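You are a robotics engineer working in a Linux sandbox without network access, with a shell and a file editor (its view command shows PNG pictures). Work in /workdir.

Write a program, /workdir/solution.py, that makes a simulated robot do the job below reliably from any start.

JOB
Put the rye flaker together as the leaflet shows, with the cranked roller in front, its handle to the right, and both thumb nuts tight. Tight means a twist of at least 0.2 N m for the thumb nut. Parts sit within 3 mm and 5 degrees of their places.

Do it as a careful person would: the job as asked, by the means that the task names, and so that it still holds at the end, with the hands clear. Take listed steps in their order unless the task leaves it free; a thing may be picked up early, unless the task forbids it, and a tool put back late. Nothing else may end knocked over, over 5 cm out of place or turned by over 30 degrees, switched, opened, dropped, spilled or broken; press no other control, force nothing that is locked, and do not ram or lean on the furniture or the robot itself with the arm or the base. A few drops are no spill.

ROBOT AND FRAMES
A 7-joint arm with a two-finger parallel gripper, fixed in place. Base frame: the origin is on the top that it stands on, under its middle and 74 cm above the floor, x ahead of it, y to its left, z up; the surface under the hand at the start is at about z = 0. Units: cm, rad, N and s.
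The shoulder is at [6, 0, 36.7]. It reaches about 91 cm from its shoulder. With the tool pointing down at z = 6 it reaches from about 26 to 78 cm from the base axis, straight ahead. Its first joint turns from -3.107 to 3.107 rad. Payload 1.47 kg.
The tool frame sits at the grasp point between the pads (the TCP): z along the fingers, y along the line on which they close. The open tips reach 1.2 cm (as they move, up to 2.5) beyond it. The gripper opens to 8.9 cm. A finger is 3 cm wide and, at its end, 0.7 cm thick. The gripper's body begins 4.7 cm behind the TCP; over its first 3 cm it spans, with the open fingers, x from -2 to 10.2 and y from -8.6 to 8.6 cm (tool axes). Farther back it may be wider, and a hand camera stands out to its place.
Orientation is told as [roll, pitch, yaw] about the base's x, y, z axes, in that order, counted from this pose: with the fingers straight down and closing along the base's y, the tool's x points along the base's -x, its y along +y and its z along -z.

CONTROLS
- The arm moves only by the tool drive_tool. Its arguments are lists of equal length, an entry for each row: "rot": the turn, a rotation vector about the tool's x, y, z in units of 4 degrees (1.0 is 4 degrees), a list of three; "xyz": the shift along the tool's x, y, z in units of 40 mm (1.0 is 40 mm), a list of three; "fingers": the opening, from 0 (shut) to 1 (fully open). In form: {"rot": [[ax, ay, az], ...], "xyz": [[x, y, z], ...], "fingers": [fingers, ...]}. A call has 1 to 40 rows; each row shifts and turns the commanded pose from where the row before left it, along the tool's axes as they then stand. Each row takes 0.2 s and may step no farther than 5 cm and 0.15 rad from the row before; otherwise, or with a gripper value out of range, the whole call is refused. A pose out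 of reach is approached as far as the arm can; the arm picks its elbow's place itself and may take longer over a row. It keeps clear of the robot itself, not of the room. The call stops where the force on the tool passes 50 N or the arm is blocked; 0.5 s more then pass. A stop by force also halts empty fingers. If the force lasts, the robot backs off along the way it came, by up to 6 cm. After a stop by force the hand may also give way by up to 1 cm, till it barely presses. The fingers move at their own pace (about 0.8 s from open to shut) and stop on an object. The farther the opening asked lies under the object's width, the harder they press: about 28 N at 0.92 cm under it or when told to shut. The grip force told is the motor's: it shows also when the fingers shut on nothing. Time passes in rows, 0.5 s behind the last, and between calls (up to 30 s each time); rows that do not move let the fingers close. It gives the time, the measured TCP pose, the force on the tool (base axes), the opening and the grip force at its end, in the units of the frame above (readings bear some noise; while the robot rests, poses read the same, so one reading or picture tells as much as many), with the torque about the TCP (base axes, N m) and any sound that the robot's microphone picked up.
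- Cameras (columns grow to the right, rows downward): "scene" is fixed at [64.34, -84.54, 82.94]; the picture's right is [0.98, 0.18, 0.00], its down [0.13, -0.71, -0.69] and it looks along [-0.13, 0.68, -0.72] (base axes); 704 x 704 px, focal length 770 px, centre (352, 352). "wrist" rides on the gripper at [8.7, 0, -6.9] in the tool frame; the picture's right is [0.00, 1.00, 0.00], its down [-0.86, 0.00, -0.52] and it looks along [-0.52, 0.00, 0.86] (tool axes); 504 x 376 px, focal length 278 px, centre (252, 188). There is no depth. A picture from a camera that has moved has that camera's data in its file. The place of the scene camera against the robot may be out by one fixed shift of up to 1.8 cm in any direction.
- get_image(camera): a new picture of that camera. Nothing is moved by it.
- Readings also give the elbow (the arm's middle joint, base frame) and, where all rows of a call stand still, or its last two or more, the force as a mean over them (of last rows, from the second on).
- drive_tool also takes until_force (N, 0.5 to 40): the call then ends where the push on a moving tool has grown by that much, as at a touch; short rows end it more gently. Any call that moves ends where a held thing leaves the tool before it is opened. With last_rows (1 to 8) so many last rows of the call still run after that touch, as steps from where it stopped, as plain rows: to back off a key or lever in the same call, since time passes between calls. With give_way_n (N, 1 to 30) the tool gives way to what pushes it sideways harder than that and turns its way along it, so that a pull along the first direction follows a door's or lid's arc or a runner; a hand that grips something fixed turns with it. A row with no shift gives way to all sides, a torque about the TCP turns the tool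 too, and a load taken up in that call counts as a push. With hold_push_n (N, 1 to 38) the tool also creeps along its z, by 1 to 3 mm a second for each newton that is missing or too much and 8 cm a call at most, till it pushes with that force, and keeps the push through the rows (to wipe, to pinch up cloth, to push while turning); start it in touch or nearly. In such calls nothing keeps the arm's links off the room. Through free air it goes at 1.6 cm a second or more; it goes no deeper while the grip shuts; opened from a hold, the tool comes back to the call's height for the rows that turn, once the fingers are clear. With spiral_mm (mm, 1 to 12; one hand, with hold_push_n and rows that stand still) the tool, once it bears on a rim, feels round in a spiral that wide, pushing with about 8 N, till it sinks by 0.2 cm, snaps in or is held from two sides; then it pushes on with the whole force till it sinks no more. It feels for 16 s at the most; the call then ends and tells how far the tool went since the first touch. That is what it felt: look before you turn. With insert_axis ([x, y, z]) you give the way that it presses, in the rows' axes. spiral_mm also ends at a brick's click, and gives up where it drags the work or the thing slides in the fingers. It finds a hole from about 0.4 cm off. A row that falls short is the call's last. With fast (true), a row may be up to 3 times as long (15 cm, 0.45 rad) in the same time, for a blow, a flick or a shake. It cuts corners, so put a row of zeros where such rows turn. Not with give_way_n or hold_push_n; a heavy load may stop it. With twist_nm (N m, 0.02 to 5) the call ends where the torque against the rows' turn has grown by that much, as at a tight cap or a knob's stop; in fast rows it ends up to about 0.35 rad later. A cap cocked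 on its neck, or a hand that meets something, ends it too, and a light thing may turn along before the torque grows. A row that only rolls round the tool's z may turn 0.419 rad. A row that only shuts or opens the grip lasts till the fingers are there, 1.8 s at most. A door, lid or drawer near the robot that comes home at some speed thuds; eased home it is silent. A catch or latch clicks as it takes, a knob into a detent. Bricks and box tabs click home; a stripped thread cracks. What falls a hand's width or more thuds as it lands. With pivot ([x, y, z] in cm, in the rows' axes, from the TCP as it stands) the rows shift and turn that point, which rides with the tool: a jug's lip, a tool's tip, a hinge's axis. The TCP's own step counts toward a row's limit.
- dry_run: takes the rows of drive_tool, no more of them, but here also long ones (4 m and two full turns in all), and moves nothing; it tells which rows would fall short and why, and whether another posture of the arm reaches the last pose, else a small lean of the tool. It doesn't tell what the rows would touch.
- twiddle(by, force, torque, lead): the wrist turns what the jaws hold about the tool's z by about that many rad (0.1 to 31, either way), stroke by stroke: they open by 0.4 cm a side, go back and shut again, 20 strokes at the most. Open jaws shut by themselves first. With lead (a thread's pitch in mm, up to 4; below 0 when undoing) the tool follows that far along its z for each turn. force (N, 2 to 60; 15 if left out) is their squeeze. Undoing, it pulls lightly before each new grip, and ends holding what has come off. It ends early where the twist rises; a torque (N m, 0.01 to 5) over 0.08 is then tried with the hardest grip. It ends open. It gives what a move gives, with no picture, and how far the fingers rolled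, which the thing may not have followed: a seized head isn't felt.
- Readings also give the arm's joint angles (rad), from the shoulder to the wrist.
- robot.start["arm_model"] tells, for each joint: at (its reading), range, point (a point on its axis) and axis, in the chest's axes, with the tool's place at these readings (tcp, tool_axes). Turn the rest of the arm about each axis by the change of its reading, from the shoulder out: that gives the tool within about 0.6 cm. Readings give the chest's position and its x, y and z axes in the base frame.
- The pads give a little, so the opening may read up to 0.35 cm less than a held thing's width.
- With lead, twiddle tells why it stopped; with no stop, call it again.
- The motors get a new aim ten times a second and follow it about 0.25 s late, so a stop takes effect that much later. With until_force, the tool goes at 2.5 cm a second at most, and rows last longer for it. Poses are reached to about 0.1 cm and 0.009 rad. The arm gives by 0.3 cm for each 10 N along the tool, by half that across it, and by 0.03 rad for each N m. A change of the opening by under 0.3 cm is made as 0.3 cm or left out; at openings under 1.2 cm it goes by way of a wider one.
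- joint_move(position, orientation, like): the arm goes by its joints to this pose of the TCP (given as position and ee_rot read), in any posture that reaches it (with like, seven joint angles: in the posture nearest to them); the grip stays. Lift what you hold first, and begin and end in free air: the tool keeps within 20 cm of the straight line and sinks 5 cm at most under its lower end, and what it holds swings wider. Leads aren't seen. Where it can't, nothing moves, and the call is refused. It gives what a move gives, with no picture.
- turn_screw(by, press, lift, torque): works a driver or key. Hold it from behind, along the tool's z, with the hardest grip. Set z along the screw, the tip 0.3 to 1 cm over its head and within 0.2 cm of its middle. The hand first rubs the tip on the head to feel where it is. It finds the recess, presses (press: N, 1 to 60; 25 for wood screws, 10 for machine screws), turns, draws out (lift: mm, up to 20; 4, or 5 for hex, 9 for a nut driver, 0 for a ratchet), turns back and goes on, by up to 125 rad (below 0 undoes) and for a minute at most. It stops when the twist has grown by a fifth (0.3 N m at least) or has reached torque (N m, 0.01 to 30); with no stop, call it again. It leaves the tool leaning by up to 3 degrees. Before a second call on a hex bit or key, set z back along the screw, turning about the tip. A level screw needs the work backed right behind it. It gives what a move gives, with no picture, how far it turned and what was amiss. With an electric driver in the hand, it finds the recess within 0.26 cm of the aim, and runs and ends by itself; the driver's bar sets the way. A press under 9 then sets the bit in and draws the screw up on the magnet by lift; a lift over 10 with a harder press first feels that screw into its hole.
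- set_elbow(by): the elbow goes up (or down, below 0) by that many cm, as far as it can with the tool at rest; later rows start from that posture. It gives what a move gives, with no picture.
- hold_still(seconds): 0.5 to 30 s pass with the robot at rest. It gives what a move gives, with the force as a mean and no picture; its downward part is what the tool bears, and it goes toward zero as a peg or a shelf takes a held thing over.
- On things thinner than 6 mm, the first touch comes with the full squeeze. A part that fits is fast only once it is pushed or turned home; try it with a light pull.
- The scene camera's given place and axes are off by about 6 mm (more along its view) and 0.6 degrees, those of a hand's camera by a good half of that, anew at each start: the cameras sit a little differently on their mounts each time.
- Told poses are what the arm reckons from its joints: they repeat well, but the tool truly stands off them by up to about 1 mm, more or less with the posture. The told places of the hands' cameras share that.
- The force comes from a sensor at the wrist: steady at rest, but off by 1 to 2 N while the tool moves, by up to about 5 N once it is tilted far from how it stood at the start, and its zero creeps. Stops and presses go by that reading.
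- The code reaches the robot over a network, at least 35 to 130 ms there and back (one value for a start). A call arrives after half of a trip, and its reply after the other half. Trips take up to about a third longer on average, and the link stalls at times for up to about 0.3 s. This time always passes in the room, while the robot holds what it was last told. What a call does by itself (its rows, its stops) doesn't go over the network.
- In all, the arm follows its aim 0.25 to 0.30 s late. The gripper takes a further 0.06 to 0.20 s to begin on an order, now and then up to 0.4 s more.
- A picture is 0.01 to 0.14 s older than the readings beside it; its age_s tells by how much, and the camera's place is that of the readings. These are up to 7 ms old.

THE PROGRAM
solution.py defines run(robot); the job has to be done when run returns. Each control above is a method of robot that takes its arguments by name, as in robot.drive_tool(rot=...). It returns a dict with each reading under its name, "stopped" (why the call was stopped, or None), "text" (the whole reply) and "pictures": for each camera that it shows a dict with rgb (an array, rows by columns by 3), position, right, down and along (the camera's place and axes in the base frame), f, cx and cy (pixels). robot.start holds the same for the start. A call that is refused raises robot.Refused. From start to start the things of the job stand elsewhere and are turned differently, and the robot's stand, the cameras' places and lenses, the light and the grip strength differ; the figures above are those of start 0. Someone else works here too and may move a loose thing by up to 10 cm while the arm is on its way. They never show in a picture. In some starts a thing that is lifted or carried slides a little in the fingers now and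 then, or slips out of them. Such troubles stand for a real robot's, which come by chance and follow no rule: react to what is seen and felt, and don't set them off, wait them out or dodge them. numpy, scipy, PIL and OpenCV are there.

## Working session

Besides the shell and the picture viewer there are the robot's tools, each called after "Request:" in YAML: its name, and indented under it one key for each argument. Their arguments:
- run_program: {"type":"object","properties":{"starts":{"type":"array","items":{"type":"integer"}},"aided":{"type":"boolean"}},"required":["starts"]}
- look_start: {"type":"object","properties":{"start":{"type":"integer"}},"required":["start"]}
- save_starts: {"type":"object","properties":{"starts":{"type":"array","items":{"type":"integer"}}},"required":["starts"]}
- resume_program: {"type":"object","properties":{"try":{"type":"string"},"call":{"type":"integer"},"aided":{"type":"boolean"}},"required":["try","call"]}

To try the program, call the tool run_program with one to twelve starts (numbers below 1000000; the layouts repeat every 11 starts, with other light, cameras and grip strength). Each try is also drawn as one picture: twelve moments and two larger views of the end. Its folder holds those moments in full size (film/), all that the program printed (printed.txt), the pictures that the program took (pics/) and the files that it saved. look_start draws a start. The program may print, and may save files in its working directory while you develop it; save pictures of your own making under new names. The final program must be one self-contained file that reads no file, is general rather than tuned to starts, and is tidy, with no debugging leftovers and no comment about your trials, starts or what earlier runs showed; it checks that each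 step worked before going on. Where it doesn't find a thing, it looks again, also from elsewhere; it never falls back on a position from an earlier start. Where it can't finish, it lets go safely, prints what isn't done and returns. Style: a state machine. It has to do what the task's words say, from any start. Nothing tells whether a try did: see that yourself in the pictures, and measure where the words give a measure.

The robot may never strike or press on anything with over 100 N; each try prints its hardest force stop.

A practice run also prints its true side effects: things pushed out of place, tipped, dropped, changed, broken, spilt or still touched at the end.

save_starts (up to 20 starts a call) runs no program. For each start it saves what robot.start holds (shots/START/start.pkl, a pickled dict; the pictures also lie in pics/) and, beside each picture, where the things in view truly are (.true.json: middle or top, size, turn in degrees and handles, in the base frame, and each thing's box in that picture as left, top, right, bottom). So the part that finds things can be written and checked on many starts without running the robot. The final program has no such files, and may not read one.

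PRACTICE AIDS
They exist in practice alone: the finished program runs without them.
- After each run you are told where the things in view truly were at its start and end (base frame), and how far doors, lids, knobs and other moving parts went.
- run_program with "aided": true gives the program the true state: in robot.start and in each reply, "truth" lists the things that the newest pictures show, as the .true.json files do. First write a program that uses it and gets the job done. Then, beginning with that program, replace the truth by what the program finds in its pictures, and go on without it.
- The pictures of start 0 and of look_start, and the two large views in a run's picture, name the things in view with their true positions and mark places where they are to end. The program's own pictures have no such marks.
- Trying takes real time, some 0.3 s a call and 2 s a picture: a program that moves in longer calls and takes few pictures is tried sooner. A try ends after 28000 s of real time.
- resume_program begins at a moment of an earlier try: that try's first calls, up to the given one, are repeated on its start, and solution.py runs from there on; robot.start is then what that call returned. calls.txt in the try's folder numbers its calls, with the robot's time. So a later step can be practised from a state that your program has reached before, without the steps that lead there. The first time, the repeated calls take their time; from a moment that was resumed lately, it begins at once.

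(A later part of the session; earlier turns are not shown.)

Request:
run_program:
  starts: [43,36,37,38,39,40]
  aided: false

```text
start 43: the program ran to its end; ended at 1006 s after 496 calls; force stops 0; side effects: none; picture: runs/027_start43/film.png
truly, at the start (base frame, cm): flaker frame middle [44.6, 5.8, 6.9], turned -118.0 degrees; enamel catcher middle [77.0, 31.1, 1.7], turned 106.0 degrees; bronze bearing middle [65.3, 32.1, 1.5], turned 138.0 degrees; black keeper middle [53.6, 28.5, 1.3], turned -59.0 degrees; green panel middle [55.0, 18.9, 3.3], turned -133.0 degrees; bronze bearing middle [45.6, 30.4, 1.5], turned 84.0 degrees; black keeper middle [37.9, 41.9, 1.3], turned -6.0 degrees; green panel middle [59.1, 15.1, 3.3], turned -133.0 degrees; cranked roller middle [20.0, -6.4, 5.4], turned -158.0 degrees; plain roller middle [25.6, -12.4, 7.8], turned -158.0 degrees; top plate middle [32.2, 24.2, 1.1], turned 171.0 degrees; copper hopper middle [12.6, -28.3, 3.6], turned 121.0 degrees; thumb nut middle [26.9, 10.3, 0.8], turned -169.0 degrees; thumb nut middle [34.1, -2.8, 0.8], turned -95.0 degrees; leaflet middle [60.7, -11.2, 13.3], turned -135.0 degrees; panel holder middle [57.1, 17.0, 1.1], turned -133.0 degrees
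truly, at the end (base frame, cm): flaker frame middle [44.6, 5.8, 6.9], turned -118.0 degrees; enamel catcher middle [45.7, 5.3, 3.1], turned -118.0 degrees; green panel middle [42.2, 7.2, 8.8], turned -118.0 degrees; bronze bearing middle [48.7, 8.7, 7.5], turned -118.0 degrees; black keeper middle [48.6, 8.7, 10.3], turned -118.0 degrees; cranked roller middle [43.4, 3.1, 6.1], turned -118.0 degrees; plain roller middle [48.3, 3.8, 8.5], turned 62.0 degrees; top plate middle [46.6, 4.8, 12.7], turned -118.0 degrees; copper hopper middle [46.7, 4.7, 16.0], turned -118.0 degrees; thumb nut middle [44.2, 11.2, 13.2], turned 113.0 degrees; leaflet middle [60.7, -11.2, 13.3], turned -135.0 degrees; panel holder middle [57.1, 17.0, 1.1], turned -132.0 degrees; roller rest middle [24.2, -8.8, 4.0], turned -158.0 degrees
trouble: the nut is no longer before the fingers
the flaker is together

start 36: the program ran to its end; ended at 1080 s after 550 calls; force stops 0; side effects: none; picture: runs/027_start36/film.png
truly, at the start (base frame, cm): flaker frame middle [37.1, 32.2, 6.9], turned -106.0 degrees; enamel catcher middle [47.4, 64.5, 1.7], turned -14.0 degrees; bronze bearing middle [43.2, 17.4, 1.5], turned 72.0 degrees; black keeper middle [37.5, 71.9, 1.3], turned -21.0 degrees; green panel middle [24.4, 47.8, 3.3], turned -95.0 degrees; bronze bearing middle [18.6, 34.4, 1.5], turned 12.0 degrees; black keeper middle [18.8, 63.3, 1.3], turned 142.0 degrees; green panel middle [29.9, 47.2, 3.3], turned -95.0 degrees; cranked roller middle [37.9, 1.9, 5.4], turned -96.0 degrees; plain roller middle [45.8, 4.0, 7.8], turned -96.0 degrees; top plate middle [23.5, 4.8, 1.1], turned -16.0 degrees; copper hopper middle [25.0, -10.9, 3.6], turned -97.0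 degrees; thumb nut middle [9.3, 31.0, 0.8], turned 142.0 degrees; thumb nut middle [28.2, 19.5, 0.8], turned 123.0 degrees; roller rest middle [42.0, 4.4, 4.0], turned -96.0 degrees; leaflet middle [60.9, 30.0, 13.3], turned -90.0 degrees
truly, at the end (base frame, cm): flaker frame middle [37.1, 32.2, 6.9], turned -106.0 degrees; enamel catcher middle [38.3, 31.8, 3.1], turned -106.0 degrees; bronze bearing middle [40.5, 35.8, 7.5], turned -106.0 degrees; green panel middle [34.5, 33.0, 8.8], turned -106.0 degrees; black keeper middle [40.5, 35.8, 10.3], turned -106.0 degrees; cranked roller middle [36.5, 29.1, 6.1], turned -106.0 degrees; plain roller middle [41.3, 31.0, 8.5], turned -106.0 degrees; top plate middle [39.3, 31.5, 12.7], turned 74.0 degrees; copper hopper middle [39.2, 31.5, 16.0], turned 74.0 degrees; thumb nut middle [35.7, 37.3, 13.2], turned -17.0 degrees; leaflet middle [60.9, 30.0, 13.3], turned -90.0 degrees; panel holder middle [27.2, 47.5, 1.1], turned -95.0 degrees; roller rest middle [42.0, 4.4, 4.0], turned -96.0 degrees
trouble: the nut has left the fingers
trouble: the arm would not swing there
the flaker is together

start 37: the program ran to its end; ended at 1027 s after 547 calls; force stops 0; side effects: none; picture: runs/027_start37/film.png
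truly, at the start (base frame, cm): flaker frame middle [55.2, 2.5, 6.9], turned 49.0 degrees; enamel catcher middle [80.1, 26.3, 1.7], turned -92.0 degrees; bronze bearing middle [47.7, 30.2, 1.5], turned -154.0 degrees; black keeper middle [41.8, 25.4, 1.3], turned -161.0 degrees; green panel middle [68.9, 12.7, 3.3], turned -153.0 degrees; bronze bearing middle [58.4, 24.3, 1.5], turned 76.0 degrees; black keeper middle [73.6, 39.8, 1.3], turned -129.0 degrees; green panel middle [71.4, 7.8, 3.3], turned -153.0 degrees; cranked roller middle [39.2, -15.2, 5.4], turned -135.0 degrees; plain roller middle [46.7, -18.5, 7.8], turned -135.0 degrees; top plate middle [25.4, 10.9, 1.1], turned 124.0 degrees; copper hopper middle [20.7, -17.5, 3.6], turned -134.0 degrees; thumb nut middle [43.4, 12.1, 0.8], turned -109.0 degrees; thumb nut middle [40.4, 8.1, 0.8], turned 162.0 degrees; roller rest middle [44.0, -15.8, 4.0], turned -135.0 degrees; panel holder middle [70.1, 10.2, 1.1], turned -153.0 degrees
truly, at the end (base frame, cm): flaker frame middle [55.3, 2.5, 6.9], turned 49.0 degrees; enamel catcher middle [54.3, 3.3, 3.1], turned 49.0 degrees; bronze bearing middle [56.5, 7.3, 7.5], turned 49.0 degrees; black keeper middle [56.5, 7.3, 10.3], turned -131.0 degrees; green panel middle [49.8, 7.4, 8.8], turned -132.0 degrees; cranked roller middle [57.2, 5.0, 6.1], turned 49.0 degrees; plain roller middle [52.1, 5.4, 8.5], turned 49.0 degrees; top plate middle [53.6, 4.0, 12.7], turned 48.0 degrees; copper hopper middle [53.6, 4.0, 16.0], turned -132.0 degrees; thumb nut middle [52.7, 10.8, 13.2], turned -87.0 degrees; panel holder middle [70.0, 10.4, 1.1], turned -153.0 degrees; leaflet middle [71.1, -14.3, 13.3], turned -133.0 degrees; roller rest middle [43.9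, -15.7, 4.0], turned -135.0 degrees
the flaker is together

start 38: the program ran to its end; ended at 1162 s after 578 calls; force stops 0; side effects: none; picture: runs/027_start38/film.png
truly, at the start (base frame, cm): flaker frame middle [34.9, -40.6, 6.9], turned 97.0 degrees; enamel catcher middle [65.9, -51.8, 1.7], turned 65.0 degrees; bronze bearing middle [66.7, -22.0, 1.5], turned -123.0 degrees; black keeper middle [59.9, -27.8, 1.3], turned 90.0 degrees; green panel middle [52.7, -35.9, 3.3], turned -179.0 degrees; bronze bearing middle [72.9, -31.6, 1.5], turned -6.0 degrees; black keeper middle [42.4, -9.3, 1.3], turned 65.0 degrees; green panel middle [52.9, -41.4, 3.3], turned -179.0 degrees; cranked roller middle [10.5, -37.2, 5.4], turned 179.0 degrees; plain roller middle [13.4, -44.9, 7.8], turned 179.0 degrees; top plate middle [9.7, -23.8, 1.1], turned -105.0 degrees; copper hopper middle [0.0, -46.0, 3.6], turned -81.0 degrees; thumb nut middle [29.6, -26.9, 0.8], turned -2.0 degrees; thumb nut middle [34.5, -28.7, 0.8], turned 173.0 degrees; panel holder middle [52.8, -38.6, 1.1], turned -179.0 degrees
truly, at the end (base frame, cm): flaker frame middle [34.9, -40.6, 6.9], turned 97.0 degrees; enamel catcher middle [33.7, -40.7, 3.1], turned 97.0 degrees; black keeper middle [32.1, -36.4, 10.3], turned 97.0 degrees; green panel middle [37.6, -40.2, 8.8], turned 97.0 degrees; bronze bearing middle [32.2, -36.4, 7.5], turned -83.0 degrees; cranked roller middle [34.3, -37.5, 6.1], turned 97.0 degrees; plain roller middle [30.6, -41.1, 8.5], turned 96.0 degrees; top plate middle [32.6, -40.9, 12.7], turned -83.0 degrees; copper hopper middle [32.7, -40.9, 16.0], turned -84.0 degrees; thumb nut middle [27.0, -36.9, 13.2], turned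 89.0 degrees; thumb nut middle [38.2, -44.7, 13.2], turned -102.0 degrees; leaflet middle [34.4, -60.2, 13.3], turned -178.0 degrees; panel holder middle [52.8, -38.6, 1.1], turned -179.0 degrees; roller rest middle [13.5, -41.1, 4.0], turned 179.0 degrees
trouble: the catcher has left the fingers
trouble: the plate has left the fingers
the flaker is together

start 39: the program ran to its end; ended at 472 s after 276 calls; force stops 0; side effects: none; picture: runs/027_start39/film.png
truly, at the start (base frame, cm): flaker frame middle [38.0, -32.8, 6.9], turned -175.0 degrees; enamel catcher middle [70.1, -37.6, 1.7], turned 58.0 degrees; bronze bearing middle [33.1, -16.2, 1.5], turned -1.0 degrees; black keeper middle [32.0, -7.0, 1.3], turned 139.0 degrees; green panel middle [52.5, -32.6, 3.3], turned 180.0 degrees; bronze bearing middle [72.4, -25.7, 1.5], turned -123.0 degrees; black keeper middle [33.2, -47.5, 1.3], turned 114.0 degrees; green panel middle [52.5, -38.1, 3.3], turned 180.0 degrees; cranked roller middle [10.2, -35.6, 5.4], turned -170.0 degrees; plain roller middle [14.5, -42.7, 7.8], turned -170.0 degrees; top plate middle [14.1, -19.4, 1.1], turned 33.0 degrees; copper hopper middle [-3.8, -35.6, 3.6], turned -178.0 degrees; thumb nut middle [28.1, -19.0, 0.8], turned 79.0 degrees; thumb nut middle [24.8, -31.6, 0.8], turned -77.0 degrees; roller rest middle [13.8, -38.9, 4.0], turned -170.0 degrees; leaflet middle [38.7, -61.1, 13.3], turned -180.0 degrees
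truly, at the end (base frame, cm): flaker frame middle [38.0, -32.8, 6.9], turned -175.0 degrees; enamel catcher middle [38.1, -34.0, 3.1], turned -175.0 degrees; bronze bearing middle [42.6, -34.7, 7.5], turned -175.0 degrees; green panel middle [52.5, -32.6, 3.3], turned 180.0 degrees; bronze bearing middle [57.4, -20.2, 0.8], turned 131.0 degrees; black keeper middle [33.2, -47.5, 1.3], turned 114.0 degrees; green panel middle [52.5, -38.1, 3.3], turned 180.0 degrees; cranked roller middle [10.2, -35.6, 5.4], turned -170.0 degrees; plain roller middle [14.5, -42.7, 7.8], turned -170.0 degrees; top plate middle [14.1, -19.4, 1.1], turned 33.0 degrees; copper hopper middle [-3.8, -35.6, 3.6], turned -178.0 degrees; thumb nut middle [24.8, -31.6, 0.8], turned -77.0 degrees; panel holder middle [52.5, -35.3, 1.1], turned 180.0 degrees; leaflet middle [38.7, -61.1, 13.3], turned -180.0 degrees
trouble: the bearing has left the fingers
trouble: the bearing has left the fingers
trouble: the arm would not swing there
trouble: the arm would not swing there
trouble: the arm would not swing there
trouble: the arm would not swing there
not done: bearing, cranked roller, plain roller, keeper, keeper, panel, panel, plate, nut, nut, hopper

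start 40: the program ran to its end; ended at 1024 s after 516 calls; force stops 0; side effects: none; picture: runs/027_start40/film.png
truly, at the start (base frame, cm): flaker frame middle [54.6, -29.5, 6.9], turned 178.0 degrees; enamel catcher middle [76.0, -28.8, 1.7], turned 100.0 degrees; bronze bearing middle [38.6, -35.7, 1.5], turned -168.0 degrees; black keeper middle [46.7, -44.8, 1.3], turned -65.0 degrees; green panel middle [70.9, -36.3, 3.3], turned 176.0 degrees; bronze bearing middle [67.4, -16.8, 1.5], turned -99.0 degrees; black keeper middle [76.4, -10.6, 1.3], turned -117.0 degrees; green panel middle [70.6, -41.8, 3.3], turned 176.0 degrees; cranked roller middle [23.6, -37.5, 5.4], turned -180.0 degrees; plain roller middle [26.7, -45.2, 7.8], turned -180.0 degrees; top plate middle [25.6, -25.7, 1.1], turned -74.0 degrees; copper hopper middle [5.7, -41.8, 3.6], turned -66.0 degrees; thumb nut middle [45.8, -15.9, 0.8], turned 180.0 degrees; thumb nut middle [44.4, -30.4, 0.8], turned -50.0 degrees; roller rest middle [26.6, -41.3, 4.0], turned -180.0 degrees
truly, at the end (base frame, cm): flaker frame middle [54.7, -29.4, 6.9], turned 178.0 degrees; enamel catcher middle [54.6, -30.6, 3.1], turned 178.0 degrees; black keeper middle [59.0, -31.8, 10.3], turned -2.0 degrees; green panel middle [54.7, -26.7, 8.8], turned 178.0 degrees; bronze bearing middle [59.0, -31.8, 7.5], turned -2.0 degrees; cranked roller middle [51.6, -29.5, 6.1], turned 178.0 degrees; plain roller middle [54.5, -33.8, 8.5], turned 178.0 degrees; top plate middle [54.7, -31.7, 12.7], turned -2.0 degrees; copper hopper middle [54.6, -31.7, 16.0], turned -2.0 degrees; thumb nut middle [59.2, -26.7, 13.2], turned -2.0 degrees; panel holder middle [70.7, -39.0, 1.1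], turned 176.0 degrees; leaflet middle [50.3, -59.5, 13.3], turned 179.0 degrees; roller rest middle [26.6, -41.2, 4.0], turned -180.0 degrees
the flaker is together
```

```bash
cd /workdir && grep -nE "^==|>>>|cpu|!!|REFUSED" runs/027_start39/log.txt | tail -60; tail -70 runs/027_start39/log.txt | cut -c1-260
```

```text
182:== check catcher catcher
192:== plan bearing catcher
194:== reach bearing bearing
200:== take bearing bearing
211:== carry bearing bearing
215:== align bearing bearing
235:== insert bearing bearing
240:== check bearing bearing
250:== plan bearing bearing
252:== reach bearing bearing
258:== take bearing bearing
269:== carry bearing bearing
271:>>> trouble: the bearing has left the fingers
272:== recover bearing bearing
275:== plan bearing bearing
277:== find bearing bearing
295:   cpu 8.2
297:== plan bearing bearing
299:== reach bearing bearing
305:== take bearing bearing
316:== park bearing bearing
332:== plan bearing bearing
334:== reach bearing bearing
341:== take bearing bearing
352:== park bearing bearing
370:== plan bearing bearing
372:== reach bearing bearing
379:== take bearing bearing
390:== carry bearing bearing
393:>>> trouble: the bearing has left the fingers
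394:== recover bearing bearing
397:== plan bearing bearing
399:== find bearing bearing
417:   cpu 6.7
419:== plan bearing bearing
421:== reach bearing bearing
427:== take bearing bearing
438:== park bearing bearing
440:264 joint_move REFUSED it found no way there; nothing moved
441:>>> trouble: the arm would not swing there
442:== recover bearing bearing
443:== back_out bearing bearing
445:== park bearing bearing
447:267 joint_move REFUSED it found no way there; nothing moved
448:>>> trouble: the arm would not swing there
449:== recover bearing bearing
450:== back_out bearing bearing
452:== park bearing bearing
453:269 joint_move REFUSED it found no way there; nothing moved
454:>>> trouble: the arm would not swing there
455:== recover bearing bearing
456:== back_out bearing bearing
458:== park bearing bearing
459:271 joint_move REFUSED it found no way there; nothing moved
460:>>> trouble: the arm would not swing there
461:== recover bearing bearing
462:== give_up bearing bearing
463:== park bearing bearing
464:272 joint_move REFUSED it found no way there; nothing moved
469:>>> not done: bearing, cranked roller, plain roller, keeper, keeper, panel, panel, plate, nut, nut, hopper
236 drive 1  t 401.1 [ 55.99 -25.47  23.61] F [-0.4 -1.   0. ] w 8.88 0.1 q   
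237 joint 0  t 403.1 [ 59.5  -28.17  26.27] F [-0.1 -0.6  0.2] w 8.88 0.1 q [-0.5  0.4 -0.   1.7  0.   0.9 -0. ]  
238 picture 52
239 drive 1  t 404.1 [ 59.51 -28.16  26.31] F [-0.1 -0.5  0.2] w 8.88 0.1 q   
240 joint 0  t 406.8 [ 53.65 -29.87  26.38] F [-0.3 -0.4  0.3] w 8.88 0.2 q [-0.5  0.4 -0.   1.8 -0.1  1.   1.6]  
241 picture 53
242 drive 1  t 407.7 [ 53.68 -29.85  26.37] F [-0.5 -0.5  0.2] w 8.88 0.1 q   
243 joint 0  t 412.2 [ 57.59 -22.37  26.3 ] F [-0.5 -0.8  0.3] w 8.88 0.0 q [-0.5  0.4  0.   1.8  0.1  1.  -1.6]  
244 picture 54
    among bearing 0.87 [ 58.48 -21.42   0.8 ] up -0.00
245 drive 1  t 414.3 [ 57.6  -22.37  26.32] F [-0.5 -0.9  0.2] w 8.88 0.1 q   
246 joint 0  t 418.0 [ 58.07 -22.43  21.45] F [-0.4 -0.5  0. ] w 8.88 0.1 q [-0.4  0.4 -0.   1.9 -0.1  0.8  1. ]  
247 picture 55
248 drive 1  t 419.0 [ 58.09 -22.41  21.47] F [-0.4 -0.7 -0.1] w 8.88 0.0 q   
249 joint 0  t 422.0 [ 59.45 -19.14  21.46] F [-0.1 -0.7  0.2] w 8.88 0.1 q [-0.4  0.4  0.1  1.9  0.1  0.8 -0.9]  
250 picture 56
    among bearing 0.89 [ 58.5  -21.43   0.81] up 0.00
   cpu 6.7
    leaflet [ 38.78 -51.51] -179 | frame [ 38.26 -35.13] -174 | rest [ 13.97 -38.94] 10 | cranked roller [ 13.19 -35.24] -169 | plain roller [ 14.59 -42.78] 10 | holder [ 52.59 -35.31] 0 | panel [ 52.56 -32.55] -179 | panel [ 52.6  -38.06] -179 | plate [ 14.2 
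== plan bearing bearing
    grip tilt 52 w 7.9 cost 4.72 park True at [ 58.5  -21.43   0.81]
== reach bearing bearing
251 drive 1  t 428.8 [ 59.44 -19.15  21.46] F [-0.2 -0.8  0.1] w 8.88 0.1 q   
252 joint 0  t 431.6 [ 53.58 -15.72  12.68] F [-0.4 -0.3 -0.9] w 8.88 0.1 q [ 0.2  0.7 -0.1  2.4  0.9 -0.8  0. ]  
253 drive 4  t 433.1 [ 53.64 -15.84   6.63] F [-0.4 -0.3 -0.6] w 8.88 0.0 q   
254 picture 57
    measure bearing True [-0.08  0.06 -0.  ] 0.1 
== take bearing bearing
255 drive 1  t 434.5 [ 54.17 -16.57   5.69] F [-0.6 -0.6 -0.8] w 8.88 0.0 q   
256 drive 4 {'until_force': 5.0} t 435.9 [ 55.04 -17.48   4.8 ] F [-0.6 -0.1 -0.6] w 8.88 0.0 q   
257 picture 58
    fit bearing score 0.82 d [ 0.03 -0.01 -0.02] r [ 0.1   0.44 -0.02]
258 drive 9 {'until_force': 5.0} t 438.4 [ 57.12 -19.88   2.34] F [-0.9  0.  -1. ] w 8.88 0.0 q   
259 drive 1  t 439.7 [ 57.11 -19.86   2.34] F [-0.8  0.3 -0.3] w 7.89 27.6 q   
260 drive 2  t 440.7 [ 57.11 -19.86   2.34] F [-0.7  0.3 -0.5] w 7.89 27.3 q   
261 picture 59
    fit bearing score 0.91 d [0.02 0.02 0.04] r [-0.02  0.99 -0.03]
262 drive 3  t 442.1 [ 57.06 -19.87   4.46] F [-0.4 -0.4 -3.6] w 7.89 28.1 q   
== park bearing bearing
263 drive 9  t 445.3 [ 57.19 -19.81  22.46] F [-0.3 -0.2 -3.3] w 7.89 28.1 q   
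264 joint_move REFUSED it found no way there; nothing moved
>>> trouble: the arm would not swing there
== recover bearing bearing
== back_out bearing bearing
265 drive 5 {'until_force': 20.0} t 447.0 [ 57.16 -19.82  24.67] F [-0.4 -0.2 -3.6] w 7.89 27.2 q   
== park bearing bearing
266 drive 1  t 448.6 [ 57.17 -19.84  26.61] F [-0.3 -0.3 -3.6] w 7.89 28.0 q   
267 joint_move REFUSED it found no way there; nothing moved
>>> trouble: the arm would not swing there
== recover bearing bearing
== back_out bearing bearing
268 drive 5 {'until_force': 20.0} t 450.3 [ 57.19 -19.85  28.86] F [-0.8 -0.6 -3.9] w 7.89 27.6 q   
== park bearing bearing
269 joint_move REFUSED it found no way there; nothing moved
>>> trouble: the arm would not swing there
== recover bearing bearing
== back_out bearing bearing
270 drive 5 {'until_force': 20.0} t 452.7 [ 57.23 -19.87  31.12] F [-0.4 -0.1 -3.5] w 7.89 28.2 q   
== park bearing bearing
271 joint_move REFUSED it found no way there; nothing moved
>>> trouble: the arm would not swing there
== recover bearing bearing
== give_up bearing bearing
== park bearing bearing
272 joint_move REFUSED it found no way there; nothing moved
273 drive 40 {'until_force': 4.0} t 462.4 [ 57.02 -19.76  11.41] F [-0.2 -0.3 -3.5] w 7.89 28.1 q   
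274 drive 23 {'until_force': 4.0} t 467.2 [ 57.09 -19.71   2.37] F [-0.3  0.1 -2.9] w 7.89 27.7 q  stopped in row 21: the force on the tool changed by as much as was asked; the commanded po 
275 drive 1  t 468.3 [ 56.99 -19.79   2.35] F [-0.2  0.2 -1. ] w 8.83 0.0 q   
276 drive 14 {'until_force': 10.0} t 471.7 [ 56.94 -19.66   9.3 ] F [-0.3 -0.4 -1. ] w 8.83 0.1 q   
>>> not done: bearing, cranked roller, plain roller, keeper, keeper, panel, panel, plate, nut, nut, hopper
```

View /workdir/runs/027_start39/film.png

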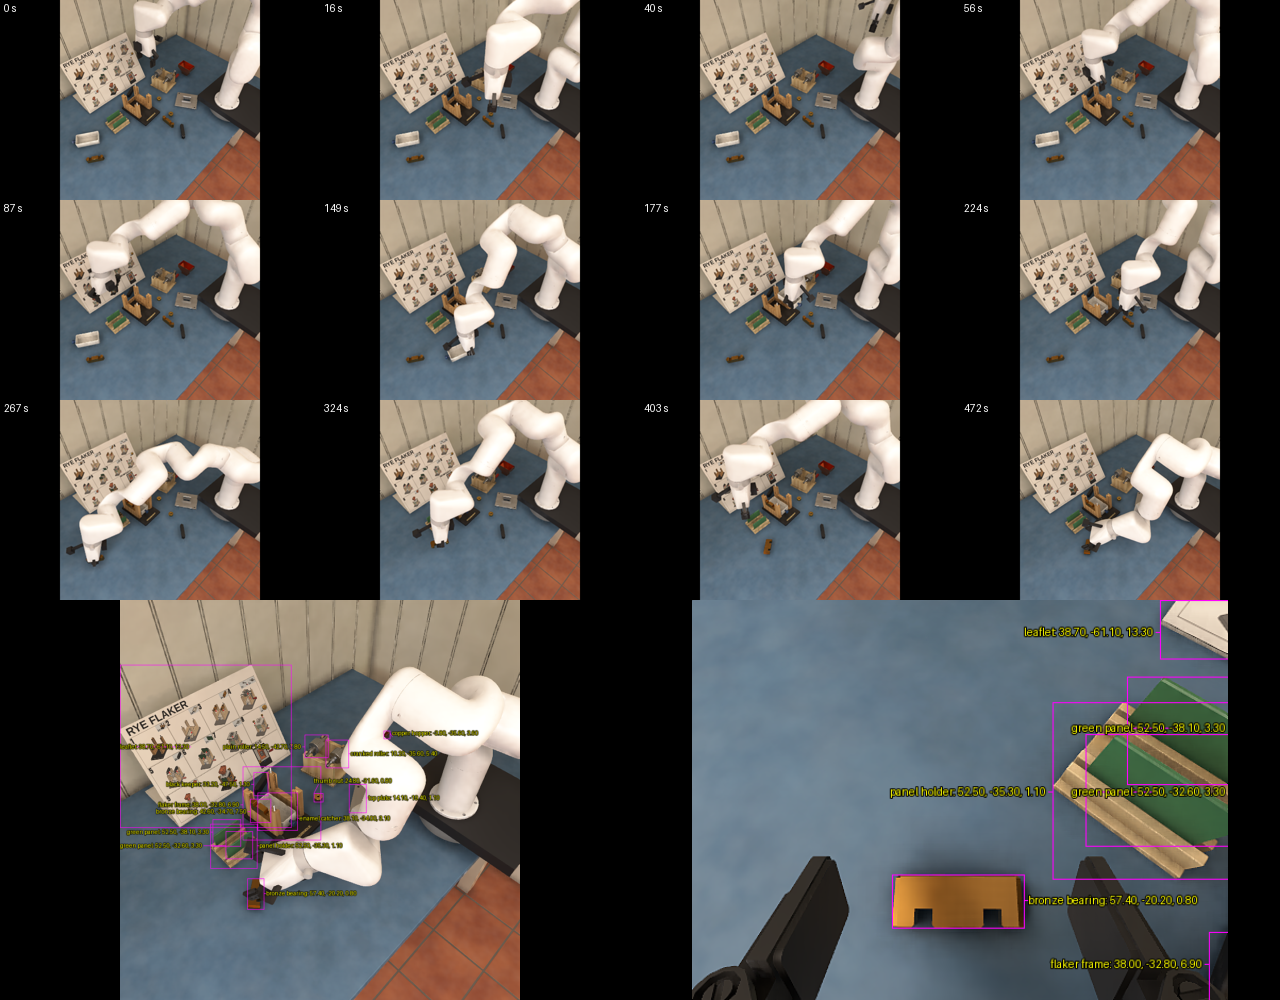

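```bash
cd /workdir && sed -n 250,396p runs/027_start39/log.txt | cut -c1-230
```

```text
== plan bearing bearing
    grip tilt 10 w 1.6 cost 0.52 park False at [ 72.5  -25.62   0.  ]
== reach bearing bearing
142 drive 1  t 257.1 [ 42.64 -34.68  16.17] F [ 0.  -0.4  0.1] w 3.56 0.1 q   
143 joint 0  t 259.8 [ 71.26 -24.95  14.49] F [-0.3 -0.2  0.2] w 3.56 0.2 q [-0.3  0.9 -0.   1.3 -0.   0.8  0.2]  
144 drive 3  t 261.8 [ 71.29 -24.9   10.41] F [-0.1 -0.2  0. ] w 3.56 0.1 q   
145 picture 33
    measure bearing True [ 0.01 -0.03 -0.01] 0.2 
== take bearing bearing
146 drive 1  t 263.1 [ 71.44 -24.99   8.98] F [-0.5 -0.7 -0.1] w 3.56 0.1 q   
147 drive 4 {'until_force': 5.0} t 264.5 [ 71.68 -25.13   7.55] F [-0.1 -0.2  0.2] w 3.56 0.1 q   
148 picture 34
    fit bearing score 0.95 d [-0.    0.07 -0.08] r [ 0.64 -0.04  0.2 ]
149 drive 9 {'until_force': 5.0} t 267.0 [ 72.28 -25.52   3.53] F [-0.4 -0.4 -0.2] w 3.56 0.1 q   
150 drive 1  t 268.3 [ 72.27 -25.51   3.53] F [ 0.1 -0.7  0. ] w 1.61 28.1 q   
151 drive 2  t 269.3 [ 72.27 -25.52   3.53] F [ 0.  -0.6  0.4] w 1.61 27.9 q   
152 picture 35
    fit bearing score 0.89 d [-0.08  0.01  0.05] r [ 0.01 -0.49 -0.08]
153 drive 3  t 270.7 [ 72.31 -25.44   5.74] F [-0.2 -0.1 -2.8] w 1.61 28.2 q   
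== carry bearing bearing
154 drive 4  t 272.0 [ 72.34 -25.52  12.94] F [-0.4 -0.2  1.1] w 0.32 0.1 q  stopped in row 4: the held thing left the tool; the commanded pose is now the measured one 
>>> trouble: the bearing has left the fingers
== recover bearing bearing
155 drive 1  t 273.6 [ 72.34 -25.56  12.89] F [-0.2 -0.4  0. ] w 2.53 0.1 q   
156 drive 15 {'until_force': 10.0} t 277.2 [ 71.2  -24.86  19.85] F [-0.2 -0.4 -0.2] w 2.53 0.1 q   
== plan bearing bearing
    grip tilt 10 w 1.6 cost 0.52 park False at [ 72.52 -25.65  -0.  ]
== find bearing bearing
157 drive 1  t 278.7 [ 71.23 -24.83  19.83] F [-0.2 -0.4  0. ] w 8.88 0.0 q   
158 joint 0  t 279.8 [ 71.36 -25.15  26.61] F [-0.4 -0.2  0. ] w 8.88 0.0 q [-0.4  0.6  0.   1.4 -0.   0.8  0. ]  
159 picture 36
160 drive 1  t 280.7 [ 71.39 -25.16  26.66] F [-0.4 -0.6  0. ] w 8.88 0.0 q   
161 joint 0  t 283.0 [ 72.3  -24.47  26.63] F [-0.1 -0.3 -0.1] w 8.88 0.1 q [-0.2  0.8 -0.1  1.  -0.2  1.2  1.3]  
162 picture 37
163 drive 1  t 284.0 [ 72.3  -24.45  26.62] F [-0.2 -0.3 -0.2] w 8.88 0.1 q   
164 joint 0  t 287.7 [ 71.55 -26.26  26.64] F [-0.6 -0.5  0.2] w 8.88 0.2 q [-0.5  0.8  0.1  1.1  0.2  1.2 -1.3]  
165 picture 38
    among bearing 0.86 [ 73.52 -24.66   0.8 ] up 0.00
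166 drive 1  t 289.6 [ 71.55 -26.26  26.64] F [-0.7 -0.4  0.2] w 8.88 0.1 q   
167 joint 0  t 293.1 [ 73.52 -21.51  21.5 ] F [-0.2  0.  -0.4] w 8.88 0.0 q [-0.2  0.8 -0.1  1.2 -0.2  0.9  1.1]  
168 picture 39
169 drive 1  t 294.1 [ 73.53 -21.5   21.53] F [-0.3  0.  -0.4] w 8.88 0.0 q   
170 joint 0  t 297.4 [ 72.59 -24.34  21.5 ] F [-0.2 -0.7  0.2] w 8.88 0.1 q [-0.5  0.8  0.1  1.2  0.2  0.9 -1.1]  
171 picture 40
    among bearing 0.87 [ 73.52 -24.67   0.8 ] up -0.00
   cpu 8.2
    leaflet [ 38.78 -51.51] -179 | frame [ 38.26 -35.13] -174 | rest [ 13.97 -38.94] 10 | cranked roller [ 13.19 -35.24] -169 | plain roller [ 14.59 -42.78] 10 | holder [ 52.59 -35.31] 0 | panel [ 52.56 -32.55] -179 | panel [ 52.6
== plan bearing bearing
    grip tilt 10 w 3.0 cost 1.52 park True at [ 73.52 -24.67   0.8 ]
== reach bearing bearing
172 drive 1  t 307.2 [ 72.59 -24.33  21.5 ] F [-0.3 -0.7  0.2] w 4.99 0.0 q   
173 joint 0  t 309.7 [ 72.93 -22.69  11.75] F [-0.4 -0.5  0.1] w 4.99 0.1 q [-0.3  1.  -0.   1.3 -0.   0.7  0.1]  
174 drive 2  t 310.7 [ 72.85 -22.74   9.76] F [-0.3 -0.8  0.1] w 4.99 0.0 q   
175 picture 41
    measure bearing True [-0.05  0.02  0.  ] 0.1 
== take bearing bearing
176 drive 1  t 312.3 [ 73.01 -22.69   8.22] F [-0.1 -0.3 -0.2] w 4.99 0.0 q   
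177 drive 4 {'until_force': 5.0} t 313.7 [ 73.27 -22.82   6.7 ] F [-0.2 -0.4  0.1] w 4.99 0.0 q   
178 picture 42
    fit bearing score 0.90 d [-0.02 -0.02  0.01] r [-0.02 -0.03 -0.2 ]
179 drive 8 {'until_force': 5.0} t 316.1 [ 73.83 -23.16   2.89] F [-0.5 -0.6  0.2] w 4.99 0.1 q   
180 drive 1  t 317.5 [ 73.81 -23.15   2.89] F [-0.1 -0.3  0.3] w 3.04 27.8 q   
181 drive 2  t 318.6 [ 73.81 -23.16   2.88] F [ 0.4 -0.9  0. ] w 3.04 27.9 q   
182 picture 43
    fit bearing score 0.98 d [-0.    0.02  0.02] r [-0.01 -0.08 -0.01]
183 drive 3  t 320.0 [ 73.81 -23.12   5.05] F [-0.1 -0.7 -2.3] w 3.04 27.9 q   
== park bearing bearing
184 drive 4  t 322.3 [ 73.82 -23.09  13.07] F [-0.2 -0.5 -2.7] w 3.04 28.4 q   
185 joint 0  t 324.2 [ 60.76 -19.9   11.83] F [-0.4 -0.7 -2.4] w 3.04 27.7 q [-0.3  0.6 -0.   1.9  0.   0.4  0.1]  
186 drive 3  t 325.4 [ 60.83 -19.87   7.91] F [-0.5 -0.9 -2.5] w 3.04 27.3 q   
187 drive 3  t 326.6 [ 60.8  -19.87   7.91] F [-0.4 -1.  -2.4] w 3.04 27.6 q   
188 picture 44
    fit None score 0.92 d [-0.01 -0.    0.02] r [ 0.03 -0.2  -0.04]
    fit None score 0.92 d [-0.01 -0.    0.02] r [ 0.03 -0.17 -0.04]
    fit None score 0.92 d [-0.01 -0.    0.01] r [ 0.02 -0.18 -0.03]
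    fit None score 0.92 d [-0.01 -0.    0.01] r [ 0.02 -0.16 -0.04]
    hold  
189 drive 4  t 328.6 [ 60.71 -19.87   4.97] F [-0.4 -0.6 -2.5] w 3.04 27.5 q   
190 drive 7 {'until_force': 4.0} t 330.8 [ 60.76 -19.85   2.87] F [ 0.  -0.8 -2.1] w 3.04 28.2 q  stopped in row 7: the force on the tool changed by as much as was asked; the commanded pos 
191 drive 1  t 331.8 [ 60.7  -19.93   2.89] F [-0.1 -0.8  0.3] w 3.89 0.1 q   
192 drive 1  t 332.6 [ 60.69 -19.92   2.86] F [-0.2 -0.9  0.2] w 3.89 0.0 q   
193 drive 7  t 334.6 [ 60.7  -19.87   9.86] F [-0.2 -0.9  0.1] w 3.89 0.0 q   
== plan bearing bearing
    grip tilt 52 w 7.9 cost 4.72 park True at [ 60.37 -21.36   0.8 ]
== reach bearing bearing
194 drive 1  t 336.9 [ 60.71 -19.87   9.84] F [-0.1 -0.9  0.1] w 8.88 0.0 q   
195 drive 2  t 338.2 [ 60.62 -19.85  13.8 ] F [-0.5 -0.5  0.1] w 8.88 0.0 q   
196 joint 0  t 341.4 [ 63.63 -14.59  16.7 ] F [-0.2  0.3 -0.6] w 8.88 0.1 q [ 0.2  1.  -0.3  1.2 -0.6  1.4  2.2]  
197 drive 6  t 343.2 [ 63.53 -14.58   6.6 ] F [ 0.1  0.4 -0.6] w 8.88 0.0 q   
198 picture 45
    measure bearing True [ 0.1   0.01 -0.01] 0.1 
== take bearing bearing
199 drive 1  t 344.6 [ 63.22 -15.6    5.81] F [ 0.3  0.7 -0.5] w 8.88 0.1 q   
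200 drive 4 {'until_force': 5.0} t 346.0 [ 62.63 -16.79   4.82] F [-0.4  0.1 -0.5] w 8.88 0.1 q   
201 picture 46
    fit bearing score 0.80 d [ 0.06 -0.02  0.03] r [-0.12  0.06  0.1 ]
202 drive 8 {'until_force': 5.0} t 348.6 [ 61.29 -19.45   2.24] F [-0.4  0.2 -0.2] w 8.88 0.1 q   
203 drive 1  t 349.9 [ 61.23 -19.46   2.3 ] F [-0.2  0.7  0.4] w 7.89 27.9 q   
204 drive 2  t 350.9 [ 61.23 -19.46   2.3 ] F [ 0.4  0.3 -0.1] w 7.89 28.1 q   
205 picture 47
    fit bearing score 0.91 d [0.06 0.02 0.  ] r [ 0.08  0.66 -0.12]
206 drive 3  t 352.3 [ 61.26 -19.56   4.53] F [ 0.   0.5 -3. ] w 7.89 28.2 q   
== park bearing bearing
207 drive 5  t 354.7 [ 61.26 -19.54  14.53] F [-0.2  0.2 -2.8] w 7.89 27.9 q   
208 joint 0  t 361.9 [ 59.72 -19.33  23.08] F [-0.3 -0.7 -3.2] w 7.89 28.0 q [ 0.   0.3 -0.4  2.4 -0.3 -0.1 -2.7]  
209 drive 9  t 364.3 [ 59.68 -19.32   7.03] F [-0.7 -0.3 -3. ] w 7.89 27.3 q   
210 drive 3  t 365.5 [ 59.67 -19.32   7.05] F [-0.6 -0.4 -3.2] w 7.89 28.0 q   
211 picture 48
    fit None score 0.92 d [-0.01  0.    0.01] r [ 0.02 -0.27 -0.01]
    fit None score 0.92 d [-0.01  0.    0.01] r [ 0.   -0.32  0.  ]
    fit None score 0.92 d [-0.01  0.    0.01] r [ 0.01 -0.28 -0.01]
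    fit None score 0.92 d [-0.02  0.    0.01] r [ 0.   -0.33  0.01]
    hold  
212 drive 4  t 367.4 [ 59.68 -19.3    4.25] F [-0.2 -0.2 -2.9] w 7.89 27.9 q   
213 drive 8 {'until_force': 4.0} t 369.5 [ 59.6  -19.38   2.24] F [-0.5 -0.6 -3.1] w 7.89 27.8 q  stopped in row 7: the force on the tool changed by as much as was asked; the commanded pos 
214 drive 3  t 370.7 [ 59.67 -19.37   2.24] F [-0.1 -0.2  0.6] w 7.89 28.2 q   
215 drive 3 {'until_force': 4.0} t 371.8 [ 59.55 -19.38   2.21] F [-0.8  0.  -1.7] w 7.89 27.3 q  stopped in row 3: the force on the tool changed by as much as was asked; the commanded pos 
216 drive 1  t 372.9 [ 59.64 -19.37   2.27] F [-0.5 -0.4 -0.7] w 8.83 0.1 q   
217 drive 1  t 373.7 [ 59.62 -19.36   2.25] F [-0.5 -0.2 -0.6] w 8.83 0.0 q   
218 drive 7  t 375.7 [ 59.61 -19.42   9.21] F [-0.4 -0.6 -0.5] w 8.83 0.1 q   
== plan bearing bearing
    grip tilt 0 w 1.6 cost 0.00 park False at [ 61.01 -20.     0.  ]
== reach bearing bearing
219 drive 1  t 377.8 [ 59.62 -19.41   9.19] F [-0.6 -0.7 -0.5] w 3.56 0.0 q   
220 drive 3  t 379.2 [ 59.58 -19.38  15.27] F [-0.8 -0.4 -0.5] w 3.56 0.0 q   
221 joint 0  t 381.3 [ 61.03 -20.02  12.37] F [-0.3 -0.6  0.3] w 3.56 0.1 q [-0.4  0.7  0.   1.7 -0.   0.7 -1.5]  
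222 drive 2  t 382.3 [ 61.06 -20.01  10.29] F [-0.1 -0.5  0.5] w 3.56 0.1 q   
223 picture 49
    measure bearing True [ 0.01 -0.07 -0.  ] 0.2 
== take bearing bearing
224 drive 1  t 383.8 [ 60.91 -20.05   8.81] F [ 0.3 -0.6  0.8] w 3.56 0.1 q   
225 drive 3 {'until_force': 5.0} t 385.0 [ 60.94 -20.06   7.31] F [-0.2 -0.6  0.2] w 3.56 0.0 q   
226 picture 50
    fit bearing score 0.93 d [-0.   -0.1  -0.12] r [-0.61  0.16 -0.02]
227 drive 9 {'until_force': 5.0} t 387.6 [ 60.96 -20.12   3.26] F [-0.1 -0.8  0.3] w 3.56 0.1 q   
228 drive 1  t 389.0 [ 60.87 -20.03   3.25] F [ 0.1 -0.6  0.3] w 1.61 27.6 q   
229 drive 2  t 390.0 [ 60.87 -20.04   3.25] F [ 0.5 -0.8  0.1] w 1.61 28.1 q   
230 picture 51
    fit bearing score 0.78 d [-0.1   0.01 -0.  ] r [-0.04 -0.53  0.  ]
231 drive 3  t 391.5 [ 61.02 -20.09   5.52] F [-0.3 -0.5 -2.1] w 1.61 28.2 q   
== carry bearing bearing
232 drive 4  t 393.2 [ 61.04 -20.    13.52] F [-0.1 -0.4 -2.9] w 1.61 28.1 q   
233 joint 0  t 394.9 [ 55.73 -26.15  16.75] F [-1.9 -4.2  1.8] w 0.37 0.1 q [-0.5  0.5 -0.   1.8 -0.   0.8 -1. ] the held thing left the tool; the commanded pose is now the measured one {'heard': 'thud'}
>>> trouble: the bearing has left the fingers
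== recover bearing bearing
234 drive 1  t 396.1 [ 56.02 -25.49  16.55] F [-0.6 -0.7  0.3] w 2.55 0.0 q   
235 drive 15 {'until_force': 10.0} t 399.7 [ 55.99 -25.46  23.61] F [-0.4 -1.  -0.1] w 2.55 0.1 q   
```

```bash
cd /workdir && grep -nE -B6 -A4 ">>> trouble" runs/027_start36/log.txt runs/027_start38/log.txt | cut -d/ -f3- | cut -c1-250; cat runs/027_start39/printed.txt | tail -5
```

```text
log.txt-767-374 drive 2  t 694.7 [28.26 19.59  2.81] F [ 0.5 -0.7 -0.4] w 2.58 28.2 q   
log.txt-768-375 picture 83
log.txt-769-    fit nut score 0.99 d [-0.01 -0.01  0.04] r [ 0.03 -0.21  0.  ]
log.txt-770-376 drive 3  t 696.1 [28.22 19.51  5.03] F [ 0.  -0.9 -1.4] w 2.58 28.4 q   
log.txt-771-== carry nut nut
log.txt-772-377 drive 5  t 697.9 [28.23 19.49 14.19] F [ 0.2 -0.9 -0.4] w 1.36 0.0 q  stopped in row 5: the held thing left the tool; the commanded pose is now the measured one 
log.txt:773:>>> trouble: the nut has left the fingers
log.txt-774-== recover nut nut
log.txt-775-378 drive 1  t 699.1 [28.26 19.51 14.18] F [ 0.1 -0.7 -0.7] w 3.43 0.2 q   
log.txt-776-379 drive 14 {'until_force': 10.0} t 702.5 [28.24 19.51 21.17] F [ 0.  -0.7 -0.7] w 3.43 0.0 q   
log.txt-777-== plan nut nut
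--
log.txt-897-456 picture 100
log.txt-898-    fit nut score 0.79 d [-0.03 -0.01  0.01] r [0.01 0.05 0.  ]
log.txt-899-457 drive 3  t 817.2 [19.06 35.52  5.27] F [ 1.1 -0.4 -1.6] w 2.58 28.4 q   
log.txt-900-== park nut nut
log.txt-901-458 drive 4  t 819.6 [19.01 35.6  13.25] F [ 1.3 -0.9 -2. ] w 2.58 28.2 q   
log.txt-902-459 joint_move REFUSED it found no way there; nothing moved
log.txt:903:>>> trouble: the arm would not swing there
log.txt-904-== recover nut nut
log.txt-905-== back_out nut nut
log.txt-906-460 drive 5 {'until_force': 20.0} t 821.2 [19.04 35.64 15.44] F [ 0.3 -0.5 -1.9] w 2.58 27.5 q   
log.txt-907-== park nut nut
--
log.txt-97-66 picture 19
log.txt-98-    fit catcher score 0.61 d [ 0.03 -0.01 -0.19] r [ 0.06 -1.84 -0.05]
log.txt-99-67 drive 3  t 135.4 [ 66.33 -51.96   5.49] F [-0.2 -0.2 -1.2] w 5.6 28.3 q   
log.txt-100-== park catcher catcher
log.txt-101-68 drive 4  t 142.1 [ 66.32 -51.97  13.45] F [ 0.2  0.2 -0.2] w 4.4 0.1 q  stopped in row 4: the held thing left the tool; the commanded pose is now the measured one 
log.txt-102-   cpu 5.5
log.txt:103:>>> trouble: the catcher has left the fingers
log.txt-104-== recover catcher catcher
log.txt-105-69 drive 1  t 143.3 [ 66.35 -51.97  13.47] F [ 0.5 -0.1  0. ] w 6.47 0.1 q   
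log.txt-106-70 drive 14 {'until_force': 10.0} t 146.8 [ 63.13 -50.51  19.47] F [ 0.2 -0.4 -0.2] w 6.47 0.0 q   
log.txt-107-== plan catcher catcher
--
log.txt-799-404 drive 2  t 648.2 [  9.69 -23.79   3.42] F [-0.2 -0.4 -0.8] w 3.88 28.3 q   
log.txt-800-405 picture 94
log.txt-801-    fit plate score 0.60 d [-0.    0.01 -0.02] r [-0.08 -0.34  0.07]
log.txt-802-406 drive 3  t 649.7 [  9.62 -23.78   5.6 ] F [-0.3 -0.5 -3.7] w 3.88 28.0 q   
log.txt-803-== carry plate plate
log.txt-804-407 drive 5  t 651.4 [  9.68 -23.73  14.69] F [-0.3 -0.5 -0.9] w 2.73 0.0 q  stopped in row 5: the held thing left the tool; the commanded pose is now the measured one 
log.txt:805:>>> trouble: the plate has left the fingers
log.txt-806-== recover plate plate
log.txt-807-408 drive 1  t 652.6 [  9.68 -23.72  14.68] F [-0.3 -0.5 -1. ] w 4.85 0.0 q   
log.txt-808-409 drive 15 {'until_force': 10.0} t 656.2 [  9.69 -23.68  21.71] F [-0.5 -0.4 -0.9] w 4.85 0.0 q   
log.txt-809-== plan plate plate
trouble: the arm would not swing there
trouble: the arm would not swing there
trouble: the arm would not swing there
trouble: the arm would not swing there
not done: bearing, cranked roller, plain roller, keeper, keeper, panel, panel, plate, nut, nut, hopper
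```

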